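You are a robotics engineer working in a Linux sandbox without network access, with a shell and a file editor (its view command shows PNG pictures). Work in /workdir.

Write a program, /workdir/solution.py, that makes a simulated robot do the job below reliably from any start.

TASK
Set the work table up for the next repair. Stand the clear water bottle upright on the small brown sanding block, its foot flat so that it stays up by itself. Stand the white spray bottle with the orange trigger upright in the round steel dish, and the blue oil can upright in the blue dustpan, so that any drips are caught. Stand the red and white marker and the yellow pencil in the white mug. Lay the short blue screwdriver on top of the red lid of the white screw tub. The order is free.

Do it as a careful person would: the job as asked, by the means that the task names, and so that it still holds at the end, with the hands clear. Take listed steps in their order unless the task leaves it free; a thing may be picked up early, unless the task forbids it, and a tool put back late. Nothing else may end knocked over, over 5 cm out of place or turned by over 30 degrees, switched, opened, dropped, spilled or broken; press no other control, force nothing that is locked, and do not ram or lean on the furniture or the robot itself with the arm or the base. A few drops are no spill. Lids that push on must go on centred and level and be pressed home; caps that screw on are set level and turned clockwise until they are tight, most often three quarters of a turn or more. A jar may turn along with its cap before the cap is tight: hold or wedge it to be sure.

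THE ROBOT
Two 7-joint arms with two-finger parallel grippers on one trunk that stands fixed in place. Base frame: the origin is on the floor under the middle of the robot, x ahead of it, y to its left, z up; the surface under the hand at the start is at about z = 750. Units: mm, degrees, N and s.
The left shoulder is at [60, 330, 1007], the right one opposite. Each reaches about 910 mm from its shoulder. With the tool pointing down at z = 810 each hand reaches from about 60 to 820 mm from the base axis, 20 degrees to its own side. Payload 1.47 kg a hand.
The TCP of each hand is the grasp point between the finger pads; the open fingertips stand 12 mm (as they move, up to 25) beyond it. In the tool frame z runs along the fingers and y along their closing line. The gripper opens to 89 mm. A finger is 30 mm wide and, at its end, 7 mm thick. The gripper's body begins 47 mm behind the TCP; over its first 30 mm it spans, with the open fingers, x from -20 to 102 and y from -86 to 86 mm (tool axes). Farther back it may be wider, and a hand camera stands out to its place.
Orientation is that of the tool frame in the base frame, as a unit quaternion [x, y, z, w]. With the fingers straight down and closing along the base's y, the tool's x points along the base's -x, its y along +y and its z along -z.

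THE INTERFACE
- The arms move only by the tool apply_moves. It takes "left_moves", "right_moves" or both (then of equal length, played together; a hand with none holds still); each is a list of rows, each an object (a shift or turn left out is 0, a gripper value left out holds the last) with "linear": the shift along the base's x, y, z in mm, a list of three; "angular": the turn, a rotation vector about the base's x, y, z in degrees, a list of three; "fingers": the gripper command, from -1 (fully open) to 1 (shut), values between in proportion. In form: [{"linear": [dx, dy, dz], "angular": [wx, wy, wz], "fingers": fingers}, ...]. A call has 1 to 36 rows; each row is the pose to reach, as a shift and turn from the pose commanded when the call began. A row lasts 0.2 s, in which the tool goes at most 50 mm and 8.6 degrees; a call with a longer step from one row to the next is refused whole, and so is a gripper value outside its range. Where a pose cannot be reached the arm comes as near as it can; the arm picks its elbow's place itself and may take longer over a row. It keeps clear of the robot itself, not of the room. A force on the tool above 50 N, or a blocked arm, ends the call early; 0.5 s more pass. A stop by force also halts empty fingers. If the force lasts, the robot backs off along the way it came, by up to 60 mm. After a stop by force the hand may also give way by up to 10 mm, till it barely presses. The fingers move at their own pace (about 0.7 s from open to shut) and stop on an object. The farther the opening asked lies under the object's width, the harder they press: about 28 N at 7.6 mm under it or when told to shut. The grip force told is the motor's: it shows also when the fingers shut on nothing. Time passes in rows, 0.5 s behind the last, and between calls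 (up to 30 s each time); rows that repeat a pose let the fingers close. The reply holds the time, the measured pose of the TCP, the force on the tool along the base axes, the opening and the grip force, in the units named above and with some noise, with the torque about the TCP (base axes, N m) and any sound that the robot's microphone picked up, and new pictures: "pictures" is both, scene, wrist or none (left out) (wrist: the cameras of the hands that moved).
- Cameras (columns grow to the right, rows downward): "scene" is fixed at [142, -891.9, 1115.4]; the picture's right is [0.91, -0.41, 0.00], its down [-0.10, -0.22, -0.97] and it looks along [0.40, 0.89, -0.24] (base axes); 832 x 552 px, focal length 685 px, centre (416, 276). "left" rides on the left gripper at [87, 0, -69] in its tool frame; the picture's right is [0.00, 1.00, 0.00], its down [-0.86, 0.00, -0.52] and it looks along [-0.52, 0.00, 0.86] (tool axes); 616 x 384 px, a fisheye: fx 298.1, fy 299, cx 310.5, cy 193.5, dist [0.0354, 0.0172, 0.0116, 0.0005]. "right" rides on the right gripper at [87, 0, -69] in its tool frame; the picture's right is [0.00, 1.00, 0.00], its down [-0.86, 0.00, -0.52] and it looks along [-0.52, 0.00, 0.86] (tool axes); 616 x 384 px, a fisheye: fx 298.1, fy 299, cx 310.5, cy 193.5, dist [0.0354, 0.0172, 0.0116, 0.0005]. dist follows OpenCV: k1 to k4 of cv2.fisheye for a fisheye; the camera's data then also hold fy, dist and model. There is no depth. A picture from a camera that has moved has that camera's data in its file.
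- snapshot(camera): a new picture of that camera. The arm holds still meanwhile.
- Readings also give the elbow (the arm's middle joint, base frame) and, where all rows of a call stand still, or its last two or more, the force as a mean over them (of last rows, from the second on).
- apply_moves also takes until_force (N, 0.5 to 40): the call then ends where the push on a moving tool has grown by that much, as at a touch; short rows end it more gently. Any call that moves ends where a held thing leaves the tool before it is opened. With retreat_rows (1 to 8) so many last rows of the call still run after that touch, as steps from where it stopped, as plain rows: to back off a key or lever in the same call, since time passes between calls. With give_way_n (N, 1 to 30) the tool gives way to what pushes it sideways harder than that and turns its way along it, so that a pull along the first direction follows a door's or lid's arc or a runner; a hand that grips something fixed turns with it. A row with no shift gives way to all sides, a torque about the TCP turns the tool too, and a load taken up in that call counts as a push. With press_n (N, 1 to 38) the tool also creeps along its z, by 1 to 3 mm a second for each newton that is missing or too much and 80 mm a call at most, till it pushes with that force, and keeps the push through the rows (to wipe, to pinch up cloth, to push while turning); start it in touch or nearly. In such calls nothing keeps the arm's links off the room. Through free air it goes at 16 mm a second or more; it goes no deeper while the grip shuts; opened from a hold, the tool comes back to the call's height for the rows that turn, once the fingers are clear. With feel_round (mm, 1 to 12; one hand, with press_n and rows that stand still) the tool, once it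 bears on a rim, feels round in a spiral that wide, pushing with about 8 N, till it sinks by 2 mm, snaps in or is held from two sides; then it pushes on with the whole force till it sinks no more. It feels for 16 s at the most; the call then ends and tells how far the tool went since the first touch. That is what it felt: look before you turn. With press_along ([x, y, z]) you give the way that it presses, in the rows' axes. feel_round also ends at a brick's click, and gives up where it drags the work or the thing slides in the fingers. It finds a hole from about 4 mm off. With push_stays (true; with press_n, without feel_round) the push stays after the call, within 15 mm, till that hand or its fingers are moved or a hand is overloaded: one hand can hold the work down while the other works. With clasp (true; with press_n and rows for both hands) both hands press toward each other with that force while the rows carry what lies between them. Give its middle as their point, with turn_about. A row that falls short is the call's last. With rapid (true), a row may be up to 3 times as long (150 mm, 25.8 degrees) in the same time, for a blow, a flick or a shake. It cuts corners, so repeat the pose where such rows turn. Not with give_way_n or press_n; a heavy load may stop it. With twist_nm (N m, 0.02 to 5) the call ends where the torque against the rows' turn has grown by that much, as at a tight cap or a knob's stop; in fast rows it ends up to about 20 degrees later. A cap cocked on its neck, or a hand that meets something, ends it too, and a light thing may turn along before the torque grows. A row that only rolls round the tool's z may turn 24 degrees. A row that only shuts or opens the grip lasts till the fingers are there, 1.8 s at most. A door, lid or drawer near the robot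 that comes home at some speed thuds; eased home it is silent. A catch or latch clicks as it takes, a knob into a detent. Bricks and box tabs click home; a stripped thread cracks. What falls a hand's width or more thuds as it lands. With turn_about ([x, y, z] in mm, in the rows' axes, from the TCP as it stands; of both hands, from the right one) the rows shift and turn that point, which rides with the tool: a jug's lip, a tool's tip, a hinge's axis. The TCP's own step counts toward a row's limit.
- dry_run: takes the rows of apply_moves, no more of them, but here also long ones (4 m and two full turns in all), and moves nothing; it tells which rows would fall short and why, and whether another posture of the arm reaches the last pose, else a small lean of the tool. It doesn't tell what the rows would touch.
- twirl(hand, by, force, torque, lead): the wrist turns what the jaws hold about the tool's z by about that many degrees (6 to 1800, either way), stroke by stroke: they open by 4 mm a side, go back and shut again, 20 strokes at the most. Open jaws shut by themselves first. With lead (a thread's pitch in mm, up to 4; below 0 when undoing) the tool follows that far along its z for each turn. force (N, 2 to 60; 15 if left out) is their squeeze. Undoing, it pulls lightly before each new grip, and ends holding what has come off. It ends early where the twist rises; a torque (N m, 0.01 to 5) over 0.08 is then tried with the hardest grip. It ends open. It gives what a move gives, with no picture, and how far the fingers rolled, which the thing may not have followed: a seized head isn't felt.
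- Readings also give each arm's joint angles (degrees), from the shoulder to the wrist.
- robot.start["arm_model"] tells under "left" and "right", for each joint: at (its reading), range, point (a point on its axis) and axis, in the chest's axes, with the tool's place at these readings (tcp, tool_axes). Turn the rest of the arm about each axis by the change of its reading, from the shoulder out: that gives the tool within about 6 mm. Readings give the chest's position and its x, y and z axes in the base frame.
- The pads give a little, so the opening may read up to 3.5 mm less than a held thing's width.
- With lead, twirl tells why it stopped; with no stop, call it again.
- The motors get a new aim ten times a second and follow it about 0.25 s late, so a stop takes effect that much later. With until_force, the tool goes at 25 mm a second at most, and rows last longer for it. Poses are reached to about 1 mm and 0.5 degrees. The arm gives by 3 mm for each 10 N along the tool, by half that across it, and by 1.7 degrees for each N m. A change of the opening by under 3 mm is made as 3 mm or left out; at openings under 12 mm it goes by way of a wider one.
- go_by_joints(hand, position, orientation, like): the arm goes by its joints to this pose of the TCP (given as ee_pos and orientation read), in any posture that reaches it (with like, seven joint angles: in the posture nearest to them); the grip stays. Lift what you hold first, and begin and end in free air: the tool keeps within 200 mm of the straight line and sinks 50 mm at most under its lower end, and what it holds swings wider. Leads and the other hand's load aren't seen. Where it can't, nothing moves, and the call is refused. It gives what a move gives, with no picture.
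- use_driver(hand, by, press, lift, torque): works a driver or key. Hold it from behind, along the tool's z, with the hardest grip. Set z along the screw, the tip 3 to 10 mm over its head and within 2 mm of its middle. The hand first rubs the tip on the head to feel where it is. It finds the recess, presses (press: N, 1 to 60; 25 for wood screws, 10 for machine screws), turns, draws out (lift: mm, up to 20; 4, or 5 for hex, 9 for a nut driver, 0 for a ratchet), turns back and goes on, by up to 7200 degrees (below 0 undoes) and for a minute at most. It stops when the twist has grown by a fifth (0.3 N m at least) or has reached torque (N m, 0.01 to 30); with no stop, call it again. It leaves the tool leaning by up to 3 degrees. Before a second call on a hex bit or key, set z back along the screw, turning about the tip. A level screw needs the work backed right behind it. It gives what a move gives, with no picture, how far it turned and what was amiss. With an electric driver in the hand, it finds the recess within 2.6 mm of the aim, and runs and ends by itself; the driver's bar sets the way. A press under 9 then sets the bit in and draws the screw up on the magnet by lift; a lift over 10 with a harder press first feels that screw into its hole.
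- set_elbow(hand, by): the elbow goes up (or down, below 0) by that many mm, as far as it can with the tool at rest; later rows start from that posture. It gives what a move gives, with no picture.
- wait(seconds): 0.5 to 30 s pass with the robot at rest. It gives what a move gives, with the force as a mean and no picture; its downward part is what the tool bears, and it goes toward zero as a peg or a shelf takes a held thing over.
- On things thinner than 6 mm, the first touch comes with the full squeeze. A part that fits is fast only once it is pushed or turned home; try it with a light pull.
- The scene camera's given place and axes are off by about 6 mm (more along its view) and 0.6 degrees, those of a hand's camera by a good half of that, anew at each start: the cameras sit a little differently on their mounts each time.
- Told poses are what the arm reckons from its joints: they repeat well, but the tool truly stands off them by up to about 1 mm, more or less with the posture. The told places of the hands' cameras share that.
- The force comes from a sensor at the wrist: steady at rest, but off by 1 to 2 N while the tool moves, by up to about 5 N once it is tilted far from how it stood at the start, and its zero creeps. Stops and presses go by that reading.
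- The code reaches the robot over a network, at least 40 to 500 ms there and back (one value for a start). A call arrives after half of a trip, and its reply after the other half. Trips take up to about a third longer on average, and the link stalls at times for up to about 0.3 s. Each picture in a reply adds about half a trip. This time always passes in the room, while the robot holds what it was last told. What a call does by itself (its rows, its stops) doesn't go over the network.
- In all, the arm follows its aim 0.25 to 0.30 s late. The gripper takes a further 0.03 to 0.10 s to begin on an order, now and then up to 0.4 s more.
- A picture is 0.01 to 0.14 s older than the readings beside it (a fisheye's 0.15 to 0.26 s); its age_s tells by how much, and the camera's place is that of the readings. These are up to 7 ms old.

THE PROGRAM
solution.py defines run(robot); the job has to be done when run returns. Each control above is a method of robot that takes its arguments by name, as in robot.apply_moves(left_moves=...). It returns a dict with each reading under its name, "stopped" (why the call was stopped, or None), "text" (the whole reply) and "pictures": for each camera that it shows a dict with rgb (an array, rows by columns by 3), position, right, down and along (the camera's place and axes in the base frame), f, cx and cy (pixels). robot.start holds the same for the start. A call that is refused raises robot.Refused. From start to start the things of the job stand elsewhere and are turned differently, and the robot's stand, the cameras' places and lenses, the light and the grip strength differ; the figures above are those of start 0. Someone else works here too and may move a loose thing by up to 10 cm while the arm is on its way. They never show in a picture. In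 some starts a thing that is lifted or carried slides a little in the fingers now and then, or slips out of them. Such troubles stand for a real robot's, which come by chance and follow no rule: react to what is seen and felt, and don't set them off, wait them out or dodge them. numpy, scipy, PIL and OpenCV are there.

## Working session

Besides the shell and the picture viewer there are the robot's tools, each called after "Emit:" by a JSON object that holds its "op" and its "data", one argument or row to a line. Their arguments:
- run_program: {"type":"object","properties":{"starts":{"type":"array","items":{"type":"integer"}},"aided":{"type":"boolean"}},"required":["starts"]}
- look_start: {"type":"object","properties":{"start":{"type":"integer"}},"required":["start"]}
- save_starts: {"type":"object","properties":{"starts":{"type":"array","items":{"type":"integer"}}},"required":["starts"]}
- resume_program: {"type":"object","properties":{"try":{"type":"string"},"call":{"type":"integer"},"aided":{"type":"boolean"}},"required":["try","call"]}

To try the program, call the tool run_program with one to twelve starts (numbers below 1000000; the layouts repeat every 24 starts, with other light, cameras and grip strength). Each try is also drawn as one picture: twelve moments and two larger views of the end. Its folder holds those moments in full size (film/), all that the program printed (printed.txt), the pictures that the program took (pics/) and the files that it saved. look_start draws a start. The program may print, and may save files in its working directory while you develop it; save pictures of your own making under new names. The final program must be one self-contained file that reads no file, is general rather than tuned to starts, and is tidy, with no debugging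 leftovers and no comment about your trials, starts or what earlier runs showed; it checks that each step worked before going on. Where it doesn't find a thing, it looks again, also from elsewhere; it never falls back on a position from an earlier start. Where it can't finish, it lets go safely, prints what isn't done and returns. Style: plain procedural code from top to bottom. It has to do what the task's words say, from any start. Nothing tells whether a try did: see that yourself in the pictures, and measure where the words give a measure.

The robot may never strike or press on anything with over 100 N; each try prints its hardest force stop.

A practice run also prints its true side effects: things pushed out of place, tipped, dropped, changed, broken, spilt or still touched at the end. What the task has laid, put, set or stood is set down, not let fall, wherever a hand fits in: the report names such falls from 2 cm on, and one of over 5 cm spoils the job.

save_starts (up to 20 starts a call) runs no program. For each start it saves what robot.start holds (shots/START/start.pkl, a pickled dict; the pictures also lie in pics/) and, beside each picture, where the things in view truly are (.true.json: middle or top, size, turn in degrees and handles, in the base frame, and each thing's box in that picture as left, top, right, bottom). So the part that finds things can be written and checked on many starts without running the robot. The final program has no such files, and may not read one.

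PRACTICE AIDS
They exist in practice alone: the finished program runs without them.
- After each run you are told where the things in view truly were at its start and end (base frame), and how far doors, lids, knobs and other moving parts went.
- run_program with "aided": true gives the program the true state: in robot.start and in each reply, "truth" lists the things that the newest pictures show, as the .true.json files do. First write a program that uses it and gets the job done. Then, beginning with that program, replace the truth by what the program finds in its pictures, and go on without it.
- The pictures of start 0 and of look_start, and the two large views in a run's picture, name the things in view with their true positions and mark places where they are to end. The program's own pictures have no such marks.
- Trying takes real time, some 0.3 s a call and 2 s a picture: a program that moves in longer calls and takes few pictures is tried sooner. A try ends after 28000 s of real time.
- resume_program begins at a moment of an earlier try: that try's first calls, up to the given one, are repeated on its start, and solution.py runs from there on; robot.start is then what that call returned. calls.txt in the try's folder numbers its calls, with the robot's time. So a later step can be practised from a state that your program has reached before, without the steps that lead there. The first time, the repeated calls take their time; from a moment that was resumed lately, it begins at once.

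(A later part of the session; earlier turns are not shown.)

```bash
cd /workdir; ls; wc -l src/*; cat src/a_base.py src/b_arm.py
```

```text
dev
pics
runs
shots
solution.py
src
start0
  165 src/a_base.py
  272 src/b_arm.py
  403 src/c_see.py
  222 src/d_plan.py
  233 src/e_steps.py
 1295 total
"""Set the work table up for the next repair.

The hand cameras find each thing by fitting a coloured solid model to the pictures. A kinematic model of
the arms then picks a hand, a grip and a path that keep clear of everything else. Each thing is looked at
again just before it is gripped, set down by touch, and checked afterwards.

Lengths are in mm and angles in degrees. A pose is a 4 x 4 matrix in the base frame.
"""
import cv2
import numpy as np
from scipy import ndimage
from scipy.sparse.csgraph import shortest_path
from scipy.spatial import ConvexHull, cKDTree
from scipy.spatial.transform import Rotation

TABLE = 750.0
FULL_OPENING = 89.0
HANDS = ("left", "right")
SIDE = {"left": 1, "right": -1}
UP = np.array([0.0, 0.0, 1.0])

# What the program knows: the robot, its last reply, the arm models and the poses of the things.
state = {}


class Trouble(Exception):
    """A step did not go as planned."""


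# ---------------------------------------------------------------- poses

def shift(x=0.0, y=0.0, z=0.0):
    pose = np.eye(4)
    pose[:3, 3] = x, y, z
    return pose


def turn(axis, angle):
    pose = np.eye(4)
    pose[:3, :3] = Rotation.from_euler(axis, angle, degrees=True).as_matrix()
    return pose


def moved(poses, offset):
    """The poses, shifted along the base axes."""
    poses = np.array(poses)
    poses[..., :3, 3] += offset
    return poses


def apply(pose, points):
    return points @ np.swapaxes(pose[..., :3, :3], -1, -2) + pose[..., None, :3, 3]


def turn_between(start, end):
    """Rotation vectors, in degrees about the base axes, that turn start into end."""
    change = end[..., :3, :3] @ np.swapaxes(start[..., :3, :3], -1, -2)
    return Rotation.from_matrix(change.reshape(-1, 3, 3)).as_rotvec(degrees=True).reshape(change.shape[:-1])


def heading(pose):
    return np.degrees(np.arctan2(pose[1, 0], pose[0, 0]))


def pointing(yaw, tilt):
    """The tool pointing down with its camera toward yaw, then tilted so that the fingers swing that way."""
    return turn("z", yaw) @ turn("y", -tilt) @ turn("x", 180)


# ---------------------------------------------------------------- the things

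def lathe(*rings, depth=1.0):
    """An upright round solid from (height, radius) rings; depth flattens it along y."""
    a = np.linspace(0, 2 * np.pi, 20, endpoint=False)
    return np.array([(r * c, r * s * depth, z) for z, r in rings for c, s in zip(np.cos(a), np.sin(a))])


def rod(height, *rings):
    """A round solid that lies along x at this height, from (x, radius) rings."""
    return lathe(*rings)[::2, ::-1] + height * UP


def slab(y0, y1, *outline):
    """A prism from y0 to y1 with an (x, z) outline."""
    return np.array([(x, y, z) for x, z in outline for y in (y0, y1)], float)


def strip(colour, half_width, half_thickness, *line):
    """A bent bar that follows an (x, z) line."""
    steps = [(dx * half_thickness, dz * half_thickness) for dx, dz in ((1, 0), (0, 1), (-1, 0), (0, -1))]
    return [(colour, slab(-half_width, half_width, *[(x + dx, z + dz) for x, z in pair for dx, dz in steps]))
            for pair in zip(line, line[1:])]


# Convex parts and their colours, in the order in which the things are looked for.
# The origin of a thing lies on the surface that it rests on.
SHAPES = {
    "tub": [("other", lathe((0, 48), (61, 53))),
            ("red", lathe((61, 56.5), (70.5, 56.5)))],
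    "pan": [("blue", slab(-121, 121, (-102, 0), (-100, 3.5), (69, 3.5), (69, 0))),
            ("other", slab(-121, 121, (69, 0), (69, 3), (113, 1), (113, 0))),
            ("blue", slab(-117, 117, (-102, 0), (-101, 54), (-93, 55), (-98, 0))),
            ("blue", slab(117, 121, (-102, 0), (-101, 53), (-22, 40), (100, 2), (100, 0))),
            ("blue", slab(-121, -117, (-102, 0), (-101, 53), (-22, 40), (100, 2), (100, 0))),
            ("blue", slab(-10, 10, (-100, 34), (-100, 51), (-225, 59), (-226, 47)))],
    "block": [("cork", slab(-30.5, 30.5, (-54, 0), (54, 0), (54, 28), (-54, 28)))],
    "can": [("blue", lathe((0, 39), (66, 39.5), (95, 19))),
            ("brass", lathe((95, 18.5), (109, 20))),
            ("brass", lathe((109, 8.5), (128, 8.5))),
            *strip("brass", 3.2, 2.5, (0, 126), (-14, 151), (-36, 170), (-65, 179), (-92, 181), (-121, 180)),
            *strip("blue", 7, 1, (39, 15), (61, 30), (61, 91), (53, 100), (19, 104)),
            *strip("white", 6, 1, (7, 127), (31, 130), (59, 118))],
    "bottle": [("clear", lathe((0, 29), (8, 31.5), (127, 32), (160, 23), (190, 13))),
               ("clear", lathe((190, 13), (199, 16))),
               ("blue", lathe((199, 15.7), (215.5, 15.2)))],
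    "marker": [("red", rod(8.5, (-67.5, 8), (-60, 8))),
               ("white", rod(8.5, (-60, 8.6), (19, 8.8))),
               ("red", rod(8.5, (19, 9.3), (62, 9.8), (67.5, 7)))],
    "pencil": [("other", rod(4, (-86, 3), (-67.5, 3))),
               ("yellow", rod(4, (-67.5, 3.9), (67.5, 3.9))),
               ("other", rod(4, (67.5, 3), (86, 3)))],
    "spray": [("white", lathe((0, 50), (6, 56.5), (85, 57), depth=0.55)),
              ("white", np.vstack([lathe((85, 57), (110, 53), (130, 43), depth=0.55), lathe((178, 15))])),
              ("white", lathe((178, 15), (200, 14))),
              ("orange", lathe((200, 16), (216, 17), (228, 14))),
              ("white", np.vstack([slab(-12, 12, (-42, 245), (-42, 261), (37, 249), (41, 227), (0, 233)),
                                   slab(-11, 11, (-39, 268), (27, 265))])),
              ("orange", slab(-8, 8, (-55, 246), (-56, 263), (-43, 263), (-43, 246))),
              ("orange", slab(-6, 6, (-39, 240), (-33, 238), (-36, 197), (-40, 195), (-44, 212)))],
    "mug": [("white", lathe((0, 36), (4, 39), (95, 40))),
            *strip("white", 6, 4, (39, 81), (60, 81), (72, 68), (72, 46), (58, 25), (39, 19))],
    "dish": [("other", lathe((0, 62), (39, 72))),
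             ("white", lathe((39, 76), (41.5, 76)))],
    "screwdriver": [("blue", rod(16, (-6, 12), (8, 13))),
                    ("blue", rod(16, (8, 13), (22, 15.5), (40, 15.3), (46.5, 11))),
                    ("white", rod(15.5, (-34, 2.5), (-6, 2.5))),
                    ("other", rod(15.5, (-47, 1), (-34, 3)))],
    "fan": [("white", np.vstack([slab(-50, 65, (0, 0), (42, 0), (30, 178), (0, 172)),
                                 slab(-82, 92, (0, 27), (34, 15), (31, 147), (0, 152)),
                                 slab(-82, 10, (54, 27), (50, 162))])),
            ("white", np.vstack([slab(-56, 9, (47, 70), (50, 106)), slab(-15, 19, (189, 71), (190, 113))])),
            ("white", apply(shift(265, 0, 94) @ turn("z", -20) @ turn("x", 90), lathe((0, 54), (94, 37)))),
            ("white", apply(shift(263, 0, 92) @ turn("z", -15) @ turn("x", 90), lathe((-57, 94), (-33, 108), (0, 60))))],
}

# Where each thing goes, in the preferred order: small things first, while the hands have the most room.
GOALS = {"screwdriver": "tub", "marker": "mug", "pencil": "mug", "can": "pan", "spray": "dish", "bottle": "block"}
# The height at which a thing rests in or on its goal.
FLOOR = {"tub": 71, "mug": 7, "pan": 3.5, "dish": 14, "block": 30}
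# How far from a goal's middle a thing may rest, along the goal's own x and y.
LEEWAY = {"tub": (30, 30), "mug": (42, 42), "pan": (45, 70), "dish": (18, 18), "block": (30, 11)}
# The width of each thing where it is gripped.
WIDTH = {"screwdriver": 30, "marker": 17, "pencil": 7.5, "can": 39, "spray": 24, "bottle": 32}
HALF_LENGTH = {"marker": 67.5, "pencil": 86}
UPRIGHT = ("can", "spray", "bottle")
ROUND = ("bottle", "dish", "tub")


def skin(name, spacing):
    """Points all over the surface of a thing."""
    weights = np.array([(i, j, 30 - i - j) for i in range(31) for j in range(31 - i)]) / 30
    points = np.vstack([(weights @ part[ConvexHull(part).simplices]).reshape(-1, 3) for _, part in SHAPES[name]])
    return points[np.unique(np.round(points / spacing), axis=0, return_index=True)[1]]


# ---------------------------------------------------------------- the arms

def arm_model(start, hand):
    told = start["arm_model"][hand]
    points, axes = np.array(told["point"], float), np.array(told["axis"], float)
    axes /= np.linalg.norm(axes, axis=1, keepdims=True)
    twists = np.zeros((7, 4, 4))
    twists[:, :3, :3] = np.cross(np.eye(3), axes[:, None])
    twists[:, :3, 3] = np.cross(points, axes)
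    chest, tool = shift(*start["chest position"]), shift(*told["tcp"])
    chest[:3, :3], tool[:3, :3] = np.transpose(start["chest axes"]), np.transpose(told["tool_axes"])
    return {"at": np.array(told["at"]), "range": np.array(told["range"]), "points": points, "axes": axes,
            "twists": twists, "chest": chest, "tool": tool}


def forward(hand, joints):
    """The tool's pose, and a point and the axis of each joint, for one posture or an array of them."""
    arm = state["arms"][hand]
    angles = np.radians(joints - arm["at"])[..., None, None]
    links = np.eye(4) + np.sin(angles) * arm["twists"] + (1 - np.cos(angles)) * (arm["twists"] @ arm["twists"])
    link = arm["chest"]
    for i in range(7):
        link = links[..., i, :, :] = link @ links[..., i, :, :]
    turns = links[..., :3, :3]
    points = (turns @ arm["points"][..., None])[..., 0] + links[..., :3, 3]
    return link @ arm["tool"], points, (turns @ arm["axes"][..., None])[..., 0]


def track(hand, joints, poses, rounds, elbow_up=False):
    """Move the joints as little as possible to reach the poses, as the robot does; also tell which arrive."""
    for _ in range(rounds):
        tool, points, axes = forward(hand, joints)
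        twist = np.cross(tool[..., :3, :3], poses[..., :3, :3], axis=-2).sum(-1) / 2
        error = np.concatenate([(poses - tool)[..., :3, 3] / 300, twist], -1)
        effect = np.concatenate([np.cross(axes, tool[..., None, :3, 3] - points) / 300, axes], -1)
        if elbow_up:
            effect[..., 2, :] = 0
        damped = np.swapaxes(effect, -1, -2) @ effect + 0.002 * np.eye(6)
        step = np.degrees(effect @ np.linalg.solve(damped, error[..., None]))[..., 0]
        joints = joints + step / np.maximum(1, np.abs(step).max(-1, keepdims=True) / 25)
    return joints, np.abs(forward(hand, joints)[0] - poses)[..., :3, :].dot([100, 100, 100, 1]).max(-1) < 2


def inverse(hand, poses):
    """Postures with the elbow straight up that reach the poses, and which of them arrive."""
    wrist = poses[:, :3, 3] - 250 * poses[:, :3, 2] - forward(hand, np.zeros(7))[1][1]
    joints = np.tile([0.0, 10, 0, 100, 0, 70, 0], (len(poses), 1))
    joints[:, 0] = -SIDE[hand] * np.degrees(np.arctan2(wrist[:, 1], wrist[:, 0]))
    tool = forward(hand, joints)[0]
    swing = np.cross(tool[:, :3, 2], poses[:, :3, 2])
    swing *= 1 + 0.3 * np.sum(swing ** 2, axis=1, keepdims=True)
    level = Rotation.from_rotvec(swing).as_matrix() @ tool[:, :3, :3]
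    roll = np.arctan2(np.sum(poses[:, :3, 0] * level[:, :, 1], 1), np.sum(poses[:, :3, 0] * level[:, :, 0], 1))
    joints[:, 6] = -SIDE[hand] * np.degrees(roll)
    joints, arrived = track(hand, joints, poses, 12, elbow_up=True)
    return (joints + 180) % 360 - 180, arrived


def leeway(hand, joints):
    """How many degrees postures are from a joint's stop or from a stretched elbow."""
    low, high = state["arms"][hand]["range"].T.copy()
    low[3] = 22
    return np.minimum(joints - low, high - joints).min(-1)


def tip_reach(opening):
    """How far the fingertips stand beyond the TCP: they swing forward on their links as they close."""
    return np.sqrt(55 ** 2 - (opening / 2 - 9) ** 2) - 30


def hand_balls(opening):
    """Balls (x, y, z, radius) in the tool frame that cover the hand; the fingers come first."""
    tip, gap = tip_reach(opening), opening / 2
    balls = [(x, side * (gap + out), tip - back, radius) for side in (-1, 1)
             for out, back, radius, xs in ((4, 4, 4, (-11, -4, 4, 11)), (5, 14, 6, (-9, 0, 9)), (7, 27, 8, (-7, 7)),
                                           (12, 44, 13, (-3, 3)), (24, 62, 16, (0,))) for x in xs]
    balls += [(0, side * (gap + 22), -68, 20) for side in (-1, 1)]
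    balls += [(x, y, -57, 11) for x in (-10, 10) for y in (-44, -22, 0, 22, 44)]
    balls += [(0, y, z, radius) for y in (-26, 0, 26) for z, radius in ((-84, 30), (-116, 37))]
    return np.array(balls + [(0, 0, -155, 50), (-52, 0, -100, 23), (88, 0, -81, 24), (58, 0, -110, 16)], float)


def arm_balls(hand, joints, opening):
    """Centres and radii of balls that cover the hand and the arm in these postures."""
    tool, points, axes = forward(hand, joints)
    shoulder, elbow, wrist = points[..., 1, :], points[..., 3, :], points[..., 5, :]
    forearm, across = SIDE[hand] * axes[..., 4, :], axes[..., 5, :]
    links = [tool[..., :3, 3] - back * tool[..., :3, 2] for back in (200, 245, 280)]
    links += [wrist + back * forearm + out * across for back in (0, 70) for out in (-45, 45)]
    links += [wrist + back * forearm for back in (140, 210, 280)]
    links += [elbow + out * axes[..., 3, :] for out in (-35, 35)] + [(shoulder + elbow) / 2]
    balls = hand_balls(opening)
    centres = np.concatenate([apply(tool, balls[:, :3]), np.stack(links, -2)], -2)
    return centres, np.concatenate([balls[:, 3], [50] * 7, [58] * 3, [70] * 3])


def other_hand(hand):
    return HANDS[hand == "left"]


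def obstacles(hand, without=(), parked=True):
    """A search tree of points on everything that this hand could run into, with the other arm parked or as it is."""
    other = other_hand(hand)
    centres, radii = arm_balls(other, state["home"][other] if parked else joints_of(other), FULL_OPENING)
    ways = np.array([way for way in np.ndindex(3, 3, 3) if way != (1, 1, 1)]) - 1.0
    ways /= np.linalg.norm(ways, axis=1, keepdims=True)
    clouds = [(centres[:, None] + (radii[:, None, None] + 25) * ways)[radii > 15].reshape(-1, 3)]
    clouds += [apply(pose, state["skins"][name]) for name, pose in state["things"].items() if name not in without]
    return cKDTree(np.vstack(clouds))


def distance(tree, points):
    return np.minimum(tree.query(points, distance_upper_bound=130)[0], 130)


def clearance(hand, joints, opening, tree):
    """The least gap between the arm and the obstacles, the table top or the room beyond the table's ends."""
    centres, radii = arm_balls(hand, joints, opening)
    gaps = distance(tree, centres)
    gaps = np.minimum(gaps, np.where(radii > 15, centres[..., 2] - TABLE, np.inf))
    gaps = np.minimum(gaps, np.minimum(centres[..., 1] + 560, 800 - centres[..., 1]))
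    return (gaps - radii).min(-1)


def load_clearance(tools, name, grip, tree):
    """The least gap between a held thing and the obstacles."""
    return distance(tree, apply(tools @ np.linalg.inv(grip), state["hulls"][name])).min(-1)


# ---------------------------------------------------------------- moving

def reading(hand, what):
    return state["reply"][f"{hand}_{what}"]


def joints_of(hand):
    return np.array(reading(hand, "joint angles"), float)


def tool_of(hand):
    pose = shift(*reading(hand, "ee_pos"))
    pose[:3, :3] = Rotation.from_quat(reading(hand, "orientation")).as_matrix()
    return pose


def held_pose():
    hand, _, grip = state["held"]
    return tool_of(hand) @ np.linalg.inv(grip)


def command(control, **arguments):
    """Call one of the robot's controls and keep its reply."""
    robot = state["robot"]
    try:
        reply = getattr(robot, control)(**arguments)
    except robot.Refused as refusal:
        raise Trouble(f"{control} was refused: {refusal}")
    state["reply"] = {**state["reply"], **reply}
    return reply


def play(hand, poses, **options):
    """Send poses of the tool as rows, and tell why the robot stopped early, if it did."""
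    for first in range(0, len(poses), 36):
        start = tool_of(hand)
        rows = [{"linear": (pose - start)[:3, 3].tolist(), "angular": turn_between(start, pose).tolist()}
                for pose in poses[first:first + 36]]
        stopped = command("apply_moves", **{f"{hand}_moves": rows}, **options)["stopped"]
        if stopped:
            return stopped
    return None


def line(start, end, pace):
    """Poses from start to end that set off and arrive softly, with pace mm a row at the most."""
    way, swing = (end - start)[:3, 3], turn_between(start, end)
    count = int(1.6 * max(np.linalg.norm(way) / pace, np.linalg.norm(swing) / 7)) + 2
    shares = (1 - np.cos(np.pi * np.arange(1, count + 1) / count)) / 2
    poses = moved([start] * count, shares[:, None] * way)
    poses[:, :3, :3] = Rotation.from_rotvec(shares[:, None] * swing, degrees=True).as_matrix() @ start[:3, :3]
    return poses


def follow(hand, poses):
    stopped = play(hand, [*poses, poses[-1]])
    if stopped:
        raise Trouble(f"the {hand} arm stopped: {stopped}")
    if np.linalg.norm((tool_of(hand) - poses[-1])[:3, 3]) > 6:
        raise Trouble(f"the {hand} arm fell short of its aim")


def glide(hand, pose, pace=16.0):
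    follow(hand, line(tool_of(hand), pose, pace))


def creep(hand, pose, pace):
    """Go straight to a pose at pace mm a row, unless the hand or its load touches something; tell whether it did."""
    back = (tool_of(hand) - pose)[:3, 3]
    shares = np.linspace(1, 0, int(np.linalg.norm(back) / pace) + 2)[1:]
    return bool(play(hand, [*moved([pose] * len(shares), shares[:, None] * back), pose], until_force=4))


def set_fingers(hand, opening):
    row = {"fingers": 1 - 2 * opening / FULL_OPENING}
    command("apply_moves", **{f"{hand}_moves": [row] * 4})


def gaps_along(hand, start, end, tree, load):
    """The room that the arm and its load have at each step from one posture straight to another."""
    joints = np.linspace(start, end, int(np.abs(end - start).max() / 3) + 2)
    tools = forward(hand, joints)[0]
    gaps = np.minimum(clearance(hand, joints, reading(hand, "opening"), tree), tools[:, 2, 3] - TABLE - 30)
    if load:
        lowest = apply(tools @ np.linalg.inv(load[1]), state["hulls"][load[0]])[..., 2].min(-1)
        gaps = np.minimum(gaps, np.minimum(load_clearance(tools, *load, tree), lowest - TABLE))
    return gaps


def route(hand, target, load=None):
    """Postures that lead to the target posture by a short way with enough room."""
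    tree = obstacles(hand, without=load[:1] if load else (), parked=False)
    stops = [joints_of(hand), target, state["home"][hand]]
    between = np.linspace(stops[0], target, 4)
    for offset in ((0, 0, 50), (0, 0, 110), (0, 0, 200), (-100, 0, 110), (-100, 0, 260), (0, SIDE[hand] * 120, 170)):
        high, arrived = track(hand, between, moved(forward(hand, between)[0], offset), 12)
        stops += list(high[arrived & (leeway(hand, high) > 3)])
    stops = np.array(stops)
    costs, checked = 30 + np.abs(stops[:, None] - stops).max(-1), set()
    while True:
        before = shortest_path(costs, indices=0, return_predecessors=True)[1]
        if before[1] < 0:
            raise Trouble(f"the {hand} arm has no clear way")
        way = [1]
        while way[0] != 0:
            way.insert(0, before[way[0]])
        unchecked = set(zip(way, way[1:])) - checked
        if not unchecked:
            return stops[way[1:]]
        for a, b in unchecked:
            gaps = gaps_along(hand, stops[a], stops[b], tree, load)
            given = min(gaps[0] if a == 0 else 40, gaps[-1] if b == 1 else 40) - 3
            costs[a, b] += 12 * max(0, min(given, 35) - gaps.min()) if gaps.min() > min(given, 6) else np.inf
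        checked |= unchecked


def travel(hand, target, load=None):
    """Go to a posture through free air, in hops short enough to keep to the checked path."""
    for stop in route(hand, target, load):
        hops = int((np.abs(stop - joints_of(hand)) / [45, 45, 45, 45, 45, 45, 100]).max()) + 1
        for joints in np.linspace(joints_of(hand), stop, hops + 1)[1:]:
            pose = forward(hand, joints)[0]
            try:
                reply = command("go_by_joints", hand=hand, position=pose[:3, 3].tolist(), like=joints.tolist(),
                                orientation=Rotation.from_matrix(pose[:3, :3]).as_quat().tolist())
            except Trouble:
                note("refused hop", joints_of(hand), joints.round())
                follow(hand, forward(hand, np.linspace(joints_of(hand), joints, 30))[0])
                continue
            if reply["stopped"]:
                raise Trouble(f"the {hand} arm stopped: {reply['stopped']}")


def watch_pose(hand):
    """Where an idle hand waits: high up on its own side, with its camera on the table."""
    return shift(380, SIDE[hand] * 360, 1175) @ turn("x", -SIDE[hand] * 15) @ pointing(0, 30)


def go_home(hand):
    if np.abs(joints_of(hand) - state["home"][hand]).max() > 5:
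        travel(hand, state["home"][hand])
```

```bash
cd /workdir; cat src/c_see.py
```

```text
# ---------------------------------------------------------------- pictures

# The middle and half width of the hue of each strong colour, and the saturation from which it counts in full.
HUES = {"blue": (223, 12, 0.38), "red": (2, 10, 0.4), "orange": (21, 9, 0.55), "cork": (34, 10, 0.34),
        "brass": (40, 9, 0.38), "yellow": (51, 9, 0.36)}
ALIKE = {colour: [other for other in HUES if abs(HUES[other][0] - HUES[colour][0]) < 20] for colour in HUES}
COLOURS = (*HUES, "white", "clear")
# How far a pose may give, as shifts along and turns about the base axes (a camera's own axes for its mount).
SLIDING = np.diag([40, 40, 0, 0, 0, 40])
LOOSE = np.diag([20, 20, 2, 2, 2, 30])
MOUNT_PLAY = (2.3, 2.3, 5.5, 0.3, 0.3, 0.3)
# The share of its outline that it takes to find a thing, and to believe that it is still where it was.
SURE, FAINT = 0.48, 0.33
WHOLE_TABLE = ((180, 960), (-620, 780))


def ramp(values, low, high):
    return np.clip((values - low) / (high - low), 0, 1)


def colour_maps(rgb):
    """The picture's smoothed logarithm, and for each colour how well each pixel matches it."""
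    picture = cv2.GaussianBlur(rgb.astype(np.float32), (0, 0), 0.7) + 4
    tints = np.log(picture) - np.log(picture).mean(-1, keepdims=True)
    greys = (np.abs(tints).max(-1) < 0.25) & (picture.min(-1) > 30) & (picture.max(-1) < 245)
    cast = np.median(tints[greys], 0) * ramp(picture.max(-1, keepdims=True), 262, 240)
    hue, saturation, value = cv2.split(cv2.cvtColor(picture / np.exp(cast), cv2.COLOR_RGB2HSV))
    maps = [ramp(np.abs((hue - middle + 180) % 360 - 180), half + 7, half) * ramp(saturation, full - 0.17, full)
            * ramp(value, 22, 42) for middle, half, full in HUES.values()]
    pale = ramp(saturation, 0.38, 0.24) * ramp(np.log(value / np.percentile(value, 97)), -1.9, 0.1)
    return np.log(picture + 12), np.array([*maps, pale, pale], np.float32)


def project(view, points):
    """The pixels on which points in the base frame appear."""
    x, y, z = np.moveaxis(((points - view["pose"][:3, 3]) @ view["pose"][:3, :3]).astype(np.float32), -1, 0)
    off_axis = np.hypot(x, y) + 1e-9
    angle = np.minimum(np.arctan2(off_axis, z), 1.3)
    scale = angle * np.polyval(np.float32([*view["dist"][::-1], 1]), angle ** 2) / off_axis
    return np.stack([view["cx"] + view["f"] * x * scale, view["cy"] + view["fy"] * y * scale], -1).astype(np.float32)


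def sample(image, pixels):
    return cv2.remap(image, pixels, None, cv2.INTER_LINEAR)


def arms_mask(view):
    """Zero where the robot's own arms may cover the picture, one elsewhere."""
    mask = np.ones(view["rgb"].shape[:2], np.float32)
    ring = lathe((0, 1))[:, :2]
    for hand in HANDS:
        for centre, radius in zip(*arm_balls(hand, joints_of(hand), reading(hand, "opening"))):
            ray = centre - view["pose"][:3, 3]
            if ray @ view["pose"][:3, 2] > radius + 4:
                disc = centre + (radius + 1) * ring @ np.linalg.svd(ray[None])[2][1:]
                cv2.fillConvexPoly(mask, project(view, disc).astype(np.int32), 0)
    return mask


def make_view(hand, picture):
    told = shift(*picture["position"])
    told[:3, :3] = np.transpose([picture["right"], picture["down"], picture["along"]])
    view = dict(picture, hand=hand, told=told, pose=told @ state["mounts"][hand])
    view["open"] = arms_mask(view)
    view["logs"], view["maps"] = colour_maps(picture["rgb"])
    return view


def snap(*hands):
    if state["held"]:
        state["things"][state["held"][1]] = held_pose()
    return [make_view(hand, command("snapshot", camera=hand)["pictures"][hand]) for hand in hands]


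# ---------------------------------------------------------------- fitting the models

def prepare_shapes():
    corners = {name: np.vstack([part for _, part in parts]) for name, parts in SHAPES.items()}
    middles = {name: (points.min(0) + points.max(0))[None] / 2 for name, points in corners.items()}
    state["corners"], state["middles"] = corners, middles
    state["radii"] = {name: np.linalg.norm(corners[name] - middles[name], axis=1).max() for name in SHAPES}
    state["planes"] = {name: [np.unique(ConvexHull(part).equations.round(4), axis=0) for _, part in parts]
                       for name, parts in SHAPES.items()}


def middle_of(name, pose):
    return apply(pose, state["middles"][name])[0]


def differ(name, one, other):
    """How far the points of a thing lie apart in two poses, at the most."""
    return np.linalg.norm(apply(one, state["corners"][name]) - apply(other, state["corners"][name]), axis=1).max()


def silhouette(part, eye, spacing):
    """Points along the outline of a convex part as seen from the eye, and their outward normals."""
    toward = part.mean(0) - eye
    across = np.cross(toward, (0.48, 0.6, 0.64))
    flat = (part - eye) @ np.array([across, np.cross(toward, across) / np.linalg.norm(toward), toward]).T
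    flat = (flat[:, :2] / np.maximum(flat[:, 2:], 1)).astype(np.float32)
    corners = part[cv2.convexHull(flat, returnPoints=False)[:, 0]]
    edges = np.roll(corners, -1, 0) - corners
    normals = np.cross(edges, corners - eye)
    sizes = np.linalg.norm(normals, axis=1) + 1e-9
    ends = np.cumsum(sizes / np.sum((corners + edges / 2 - eye) ** 2, 1))
    marks = np.arange(min(spacing, ends[-1]) / 2, ends[-1], spacing)
    side = np.searchsorted(ends, marks)
    share = 1 - (ends[side] - marks) / np.diff(ends, prepend=0)[side]
    return corners[side] + share[:, None] * edges[side], (normals / sizes[:, None])[side]


def entry(planes, eye, points, open_top):
    """How far along the rays from the eye to the points each meets a convex part; infinite where it misses."""
    slope = (points - eye) @ planes[:, :3].T + 1e-12
    shares = -(planes[:, :3] @ eye + planes[:, 3]) / slope
    entries, last = np.where(slope < 0, shares, 0), np.where(slope > 0, shares, np.inf).min(1)
    met = np.where(open_top & (planes[entries.argmax(1), 2] > 0.999), last, entries.max(1))
    return np.where(entries.max(1) < last, met, np.inf)


def outline(view, name, pose):
    """The edges that a thing in this pose would show: points, outward normals and the index of each one's colour."""
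    eye = view["pose"][:3, 3]
    spacing = np.clip(state["radii"][name] / np.linalg.norm(middle_of(name, pose) - eye) / 14, 0.008, 0.025)
    pieces = [(*silhouette(apply(pose, part), eye, spacing), COLOURS.index(colour))
              for colour, part in SHAPES[name] if colour in COLOURS]
    points, normals = (np.vstack([piece[i] for piece in pieces]) for i in (0, 1))
    colours = np.concatenate([[colour] * len(spots) for spots, _, colour in pieces])
    ranges = np.linalg.norm(points - eye, axis=1, keepdims=True)
    beside = points + normals * ranges * 2 / view["f"]
    keep = sample(view["open"], project(view, beside[None]))[0] > 0.99
    for other, place in {**state["things"], name: pose}.items():
        toward = middle_of(other, place) - eye
        aside = toward @ toward - ((points - eye) @ toward / ranges[:, 0]) ** 2
        near = np.flatnonzero(keep & (aside < (state["radii"][other] + 6) ** 2))
        if len(near):
            local = apply(np.linalg.inv(place), np.vstack([eye, beside[near]]))
            for (colour, _), planes in zip(SHAPES[other], state["planes"][other]):
                met = entry(planes, local[0], local[1:], other == "mug")
                if other != name and colour in HUES:
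                    alike = np.isin(colours[near], [COLOURS.index(hue) for hue in ALIKE[colour]])
                    met[alike] = entry(planes - [0, 0, 0, 6], local[0], local[1:][alike], False)
                else:
                    alike = (np.array(COLOURS)[colours[near]] == colour) & (other == name)
                keep[near] &= met >= np.where(alike, np.inf, 1)
    return points[keep], normals[keep], colours[keep]


def find_edges(view, points, normals, colours, reach):
    """How many mm along its normal the picture's edge lies from each point, how clear it is, and a pixel's size there."""
    pixel = np.linalg.norm(points - view["pose"][:3, 3], axis=1) / view["f"]
    width = np.maximum(reach / pixel, 1.5)
    half = int(min(2 * width.max(), 40)) + 3
    steps = np.arange(-half, half + 1.0)
    pixels = project(view, points[:, None] + (pixel[:, None] * steps)[..., None] * normals[:, None])
    logs, match = sample(view["logs"], pixels), np.zeros(pixels.shape[:2], np.float32)
    for colour in np.unique(colours):
        match[colours == colour] = sample(view["maps"][colour], pixels[colours == colour])
    contrast = np.linalg.norm(logs[:, 3:-1] - logs[:, 1:-3], axis=2) * (sample(view["open"], pixels[:, 4:]) > 0.99)
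    inside, outside, steps = match[:, :-4], match[:, 4:], steps[2:-2]
    pale = ramp(inside, 0.25, 0.5) * np.where((inside > outside) | (colours == COLOURS.index("clear"))[:, None], 1, 0.4)
    fits = np.where(colours[:, None] < len(HUES), inside * (1 - outside), pale)
    peaks = steps[((fits * contrast) ** 2 * np.exp(-(steps / width[:, None]) ** 2 / 2)).argmax(1)]
    close = np.abs(steps - peaks[:, None]) < 2.5
    weights = close * contrast ** 2 + 1e-9
    offsets = (weights * steps).sum(1) / weights.sum(1)
    clarity = ramp((fits * ramp(contrast, 0.05, 0.3) * close).max(1), 0.1, 0.5) * np.exp(-(offsets / width) ** 2 / 4)
    return offsets * pixel, clarity, pixel


def nudge(pose, twist, centre):
    """The pose after a small shift and a small turn about a centre."""
    change = shift(*(centre + twist[:3]))
    change[:3, :3] = Rotation.from_rotvec(twist[3:], degrees=True).as_matrix()
    return change @ shift(*-centre) @ pose


def equations(view, name, pose, reach):
    """Weighted rows that tell how a thing's pose and the camera's mount should change, with their right-hand side."""
    points, normals, colours = outline(view, name, pose)
    if len(points) < 4:
        return np.zeros((0, 13))
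    offsets, clarity, pixel = find_edges(view, points, normals, colours, reach)
    eye, axes = view["pose"][:3, 3], view["pose"][:3, :3]
    rows = np.column_stack([normals, np.radians(np.cross(points - middle_of(name, pose), normals)),
                            -normals @ axes, -np.radians(np.cross(points - eye, normals)) @ axes, offsets])
    weights = clarity * np.where(colours < len(HUES), 1, 0.6) / (0.7 + 0.7 * pixel) * min(1, 40 / len(points)) ** 0.5
    return rows * weights[:, None]


def refine(views, name, pose, reaches, play):
    """Draw a thing's outline onto the edges in the pictures, looking for them within ever shorter reaches."""
    given = np.zeros(play.shape[1])
    for reach in reaches:
        rows = np.vstack([equations(view, name, pose, reach) for view in views])
        effect = rows[:, :6] @ play
        step = np.linalg.solve(effect.T @ effect + np.eye(len(given)), effect.T @ rows[:, 12] - given)
        pose, given = nudge(pose, play @ step, middle_of(name, pose)), given + step
    return pose


def calibrate(views):
    """Fit the mounts of both cameras together with the poses of all things."""
    names = [name for name in state["things"] if name != "fan"]
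    play = np.concatenate([MOUNT_PLAY] * 2 + [SLIDING.diagonal()] * len(names))
    given = np.zeros(len(play))
    for reach in (5, 4, 3, 2, 2):
        blocks = []
        for view in views:
            for i, name in enumerate(names):
                rows = equations(view, name, state["things"][name], reach)
                block = np.zeros((len(rows), len(names) + 2, 6))
                block[:, i + 2], block[:, HANDS.index(view["hand"])] = rows[:, :6], rows[:, 6:12]
                blocks.append(np.column_stack([block.reshape(-1, len(play)) * play, rows[:, 12]]))
        effect, misses = np.vstack(blocks)[:, :-1], np.vstack(blocks)[:, -1]
        step = np.linalg.solve(effect.T @ effect + np.eye(len(play)), effect.T @ misses - given)
        given, twists = given + step, (step * play).reshape(-1, 6)
        for hand, twist in zip(HANDS, twists):
            state["mounts"][hand] = state["mounts"][hand] @ nudge(np.eye(4), twist, np.zeros(3))
        for name, twist in zip(names, twists[2:]):
            state["things"][name] = nudge(state["things"][name], twist, middle_of(name, state["things"][name]))
        for view in views:
            view["pose"] = view["told"] @ state["mounts"][view["hand"]]


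def support(views, name, pose, reach):
    """What share of a thing's outline the pictures bear out, each colour by itself, and how many points are in view."""
    found, expected = np.zeros((2, len(COLOURS)))
    for view in views:
        points, normals, colours = outline(view, name, pose)
        if len(points):
            np.add.at(found, colours, find_edges(view, points, normals, colours, reach)[1])
            np.add.at(expected, colours, 1)
    weights = np.sqrt(expected) * np.where(np.arange(len(COLOURS)) < len(HUES), 1, 0.5)
    return weights @ (found / (expected + 3)) / (weights.sum() + 1), expected.sum()


# ---------------------------------------------------------------- searching

def plan_view(views, colour, grid):
    """How well a colour fits at each point of a level grid, by the pictures that look down on it."""
    total, seen = 0, 0.02
    for view in views:
        pixels, rays = project(view, grid), (grid - view["pose"][:3, 3]).astype(np.float32)
        weight = sample(view["open"], pixels) * (rays[..., 2] ** 2 / np.sum(rays ** 2, -1)) ** 2
        total, seen = total + weight * sample(view["maps"][COLOURS.index(colour)], pixels), seen + weight
    return total / seen


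def guesses(views, name, rest, area, count):
    """The likeliest poses within an area for a thing that rests in a given way, from its outline as seen from above."""
    cell = 4.0
    xs, ys = np.arange(*area[0], cell), np.arange(*area[1], cell)
    layers = {}
    for colour, part in SHAPES[name]:
        if colour in COLOURS[:-1]:
            part = apply(rest, part)
            layers.setdefault((colour, round(part[:, 2].mean() / 25)), []).append(part)
    yaws = range(0, 360, 360 if name in ROUND and rest[2, 2] > 0.9 else 10)
    scores = np.zeros((len(yaws), len(ys), len(xs)), np.float32)
    for (colour, _), parts in layers.items():
        plan = plan_view(views, colour, np.stack(np.meshgrid(xs, ys, np.vstack(parts)[:, 2].mean()), -1)[:, :, 0])
        half = int(np.linalg.norm(np.vstack(parts)[:, :2], axis=1).max() / cell) + 5
        for i, yaw in enumerate(yaws):
            inside = np.zeros((2 * half + 1, 2 * half + 1), np.uint8)
            for part in parts:
                corners = np.round(apply(turn("z", yaw), part)[:, :2] / cell + half).astype(np.int32)
                cv2.fillConvexPoly(inside, cv2.convexHull(corners), 1)
            around = cv2.dilate(inside, np.ones((7, 7))) - inside
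            kernel = (inside / inside.sum() - around / around.sum()) * np.sqrt(around.sum())
            scores[i] += cv2.filter2D(plan, -1, kernel.astype(np.float32), borderType=cv2.BORDER_REPLICATE)
    peaks = np.argwhere(scores == ndimage.maximum_filter(scores, (5, 7, 7), mode=("wrap", "nearest", "nearest")))
    peaks = peaks[np.argsort(-scores[tuple(peaks.T)])[:count]]
    return [shift(xs[k], ys[j]) @ turn("z", yaws[i]) @ rest for i, j, k in peaks]


def best_of(views, name, poses, reach, play=None):
    """Refine the most promising of these poses and return the support for the best, and that pose."""
    poses = sorted(poses, key=lambda pose: -support(views, name, pose, 6)[0])[:4]
    poses = [refine(views, name, pose, (9, 6, 4, 3), play_of(pose) if play is None else play) for pose in poses]
    return max(((support(views, name, pose, reach)[0], pose) for pose in poses), key=lambda pair: pair[0])


def play_of(pose):
    """A thing that rests flat on the table can only slide and turn; any other may also tilt, rise or sink."""
    return SLIDING if abs(pose[2, 3] - TABLE) < 0.01 and pose[2, 2] > 0.9999 else LOOSE


def leaning_poses(name):
    """The poses that a pen may settle into, with its foot on the mug's floor and its shaft on the rim."""
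    floor = state["things"]["mug"] @ shift(z=FLOOR["mug"] + WIDTH[name] / 5)
    centred = shift(-HALF_LENGTH[name], 0, -WIDTH[name] / 2)
    rim = 36 - WIDTH[name] / 2
    return [floor @ turn("z", yaw) @ shift(-foot, aside) @ turn("y", 90 + lean) @ centred @ turn("z", end)
            for foot, aside in ((rim - 3, 0), (12, 0), (16, -17), (16, 17))
            for lean in [np.degrees(np.arctan2(foot + np.sqrt(rim ** 2 - aside ** 2), 86))]
            for yaw in range(0, 360, 15) for end in ((0, 180) if name == "marker" else (0,))]


def rests_at_goal(name, pose):
    """Whether a thing in this pose rests at its goal as it should."""
    goal = GOALS[name]
    pose = np.linalg.inv(state["things"][goal] @ shift(z=FLOOR[goal])) @ pose
    if name in HALF_LENGTH:
        foot = (pose @ shift(-np.sign(pose[2, 0]) * HALF_LENGTH[name], 0, WIDTH[name] / 2))[:3, 3]
        rests = abs(pose[2, 0]) > 0.7 and foot[2] < 20
    else:
        foot = pose[:3, 3]
        rests = pose[2, 2] > 0.99 and abs(foot[2]) < 11
    return bool(rests and np.linalg.norm(foot[:2] / LEEWAY[goal]) < 1)


def locate(views, name, area, reach=3.0):
    """The best pose for a thing, be it on the table within an area or at its goal, and the support for it."""
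    finds = [best_of(views, name, guesses(views, name, shift(z=TABLE), area, 10), reach)]
    if name in state["things"]:
        finds.append(best_of(views, name, [state["things"][name]], reach))
    if name in state["handled"]:
        finds.append(best_of(views, name, leaning_poses(name) if name in HALF_LENGTH else goal_poses(name)[0], reach))
    return max(finds, key=lambda find: find[0] + 0.1 * (name in state["handled"] and rests_at_goal(name, find[1])))


def review(views, name, wanted):
    """Follow a thing that may have moved, and tell whether it is seen, missing or hidden."""
    known, enough = state["things"][name], 20 if wanted else 40
    share, count = support(views, name, known, 3)
    if wanted or (count > enough and share < FAINT):
        better, pose = locate(views, name, known[:2, 3:] + [-130, 130])
        if better > max(SURE, share + (0.12 if wanted else 0.3)) and support(views, name, pose, 3)[1] > enough:
            note("update", name, "%.2f>%.2f" % (share, better), count, round(differ(name, known, pose))) if differ(name, known, pose) > 8 else 0
            state["things"][name] = pose
            return "seen"
    if wanted and share > SURE:
        state["things"][name] = refine(views, name, known, (3, 2), play_of(known) / 20)
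    return "seen" if share > FAINT else "missing" if count > enough else "hidden"


def follow_slide(views):
    """Correct the grip if the held thing has slid or swung between the pads."""
    hand, name, _ = state["held"]
    tool, known = tool_of(hand), state["things"][name]
    pads, axes = tool[:3, 3] + 10 * tool[:3, 2], tool[:3, :3].T
    swings = np.hstack([np.radians(np.cross(axes, middle_of(name, known) - pads)), axes])
    shifts = np.pad([*1.5 * axes, 5 * UP], ((0, 0), (0, 3)))
    play = np.vstack([shifts, swings * [[0.5], [1.5 if name in UPRIGHT else 5], [0.5]]]).T
    poses = [nudge(known, np.append(-drop * UP, swing * axes[1]), pads)
             for drop in range(0, 36, 7) for swing in range(-24, 25, 6)]
    share, still = best_of(views, name, [known], 2, play)
    better, slid = best_of(views, name, poses, 2, play)
    share, pose = (better, slid) if better > share + 0.06 else (share, still)
    if differ(name, known, pose) > 10 and share > max(SURE, support(views, name, known, 3)[0] + 0.1):
        note("slide", name, round(differ(name, known, pose)), "%.2f" % share, (pose - known)[:3, 3].round())
        state["things"][name], state["held"] = pose, (hand, name, np.linalg.inv(pose) @ tool)


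def look(wanted):
    """Take pictures with both hands, follow whatever has moved, and tell what they show of the wanted thing."""
    views, held = snap(*HANDS), state["held"] and state["held"][1]
    for name in state["things"]:
        if name not in (wanted, held, "fan"):
            review(views, name, False)
    if held and held != "screwdriver":
        follow_slide(views)
    return review(views, wanted, True) if wanted != held else "seen"


def tour(swing):
    """Pictures of the whole table from well above everything on it, with the cameras swung round by an angle."""
    views = []
    for hand in HANDS:
        go_home(other_hand(hand))
        poses = np.array([shift(x - abs(swing), max(SIDE[hand] * y, -370), 1150) @ pointing(SIDE[hand] * yaw + swing, 27)
                          for x, y, yaw in ((380, 90, -25), (600, 110, -15), (620, 330, 0), (470, 520, 50))])
        postures, arrived = inverse(hand, poses)
        for posture in [*postures[arrived & (leeway(hand, postures) > 5)], state["home"][hand]]:
            travel(hand, posture)
            views += snap(hand)
    return views


def search():
    """Look for the lost things all over the table, and again from elsewhere for any that are not found."""
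    views = snap(*HANDS)
    for swing in (0, 45, -45):
        views = views[-12:] + tour(swing)
        if not state["things"]:
            for name in SHAPES:
                share, pose = locate(views, name, WHOLE_TABLE, reach=4)
                if share > SURE:
                    state["things"][name] = pose
            calibrate(views)
        for name in [name for name in SHAPES if name in state["lost"]]:
            share, pose = 0, state["things"].get(name)
            if pose is not None:
                share = support(views, name, pose, 3)[0]
            if share < 0.75:
                share, pose = locate(views, name, WHOLE_TABLE)
                note("search", name, "%.2f" % share) if share < 0.55 or state["handled"] else 0
            if share > (FAINT if name == "fan" else SURE):
                state["things"][name] = pose
                state["lost"].remove(name)
        if not state["lost"]:
            return
```

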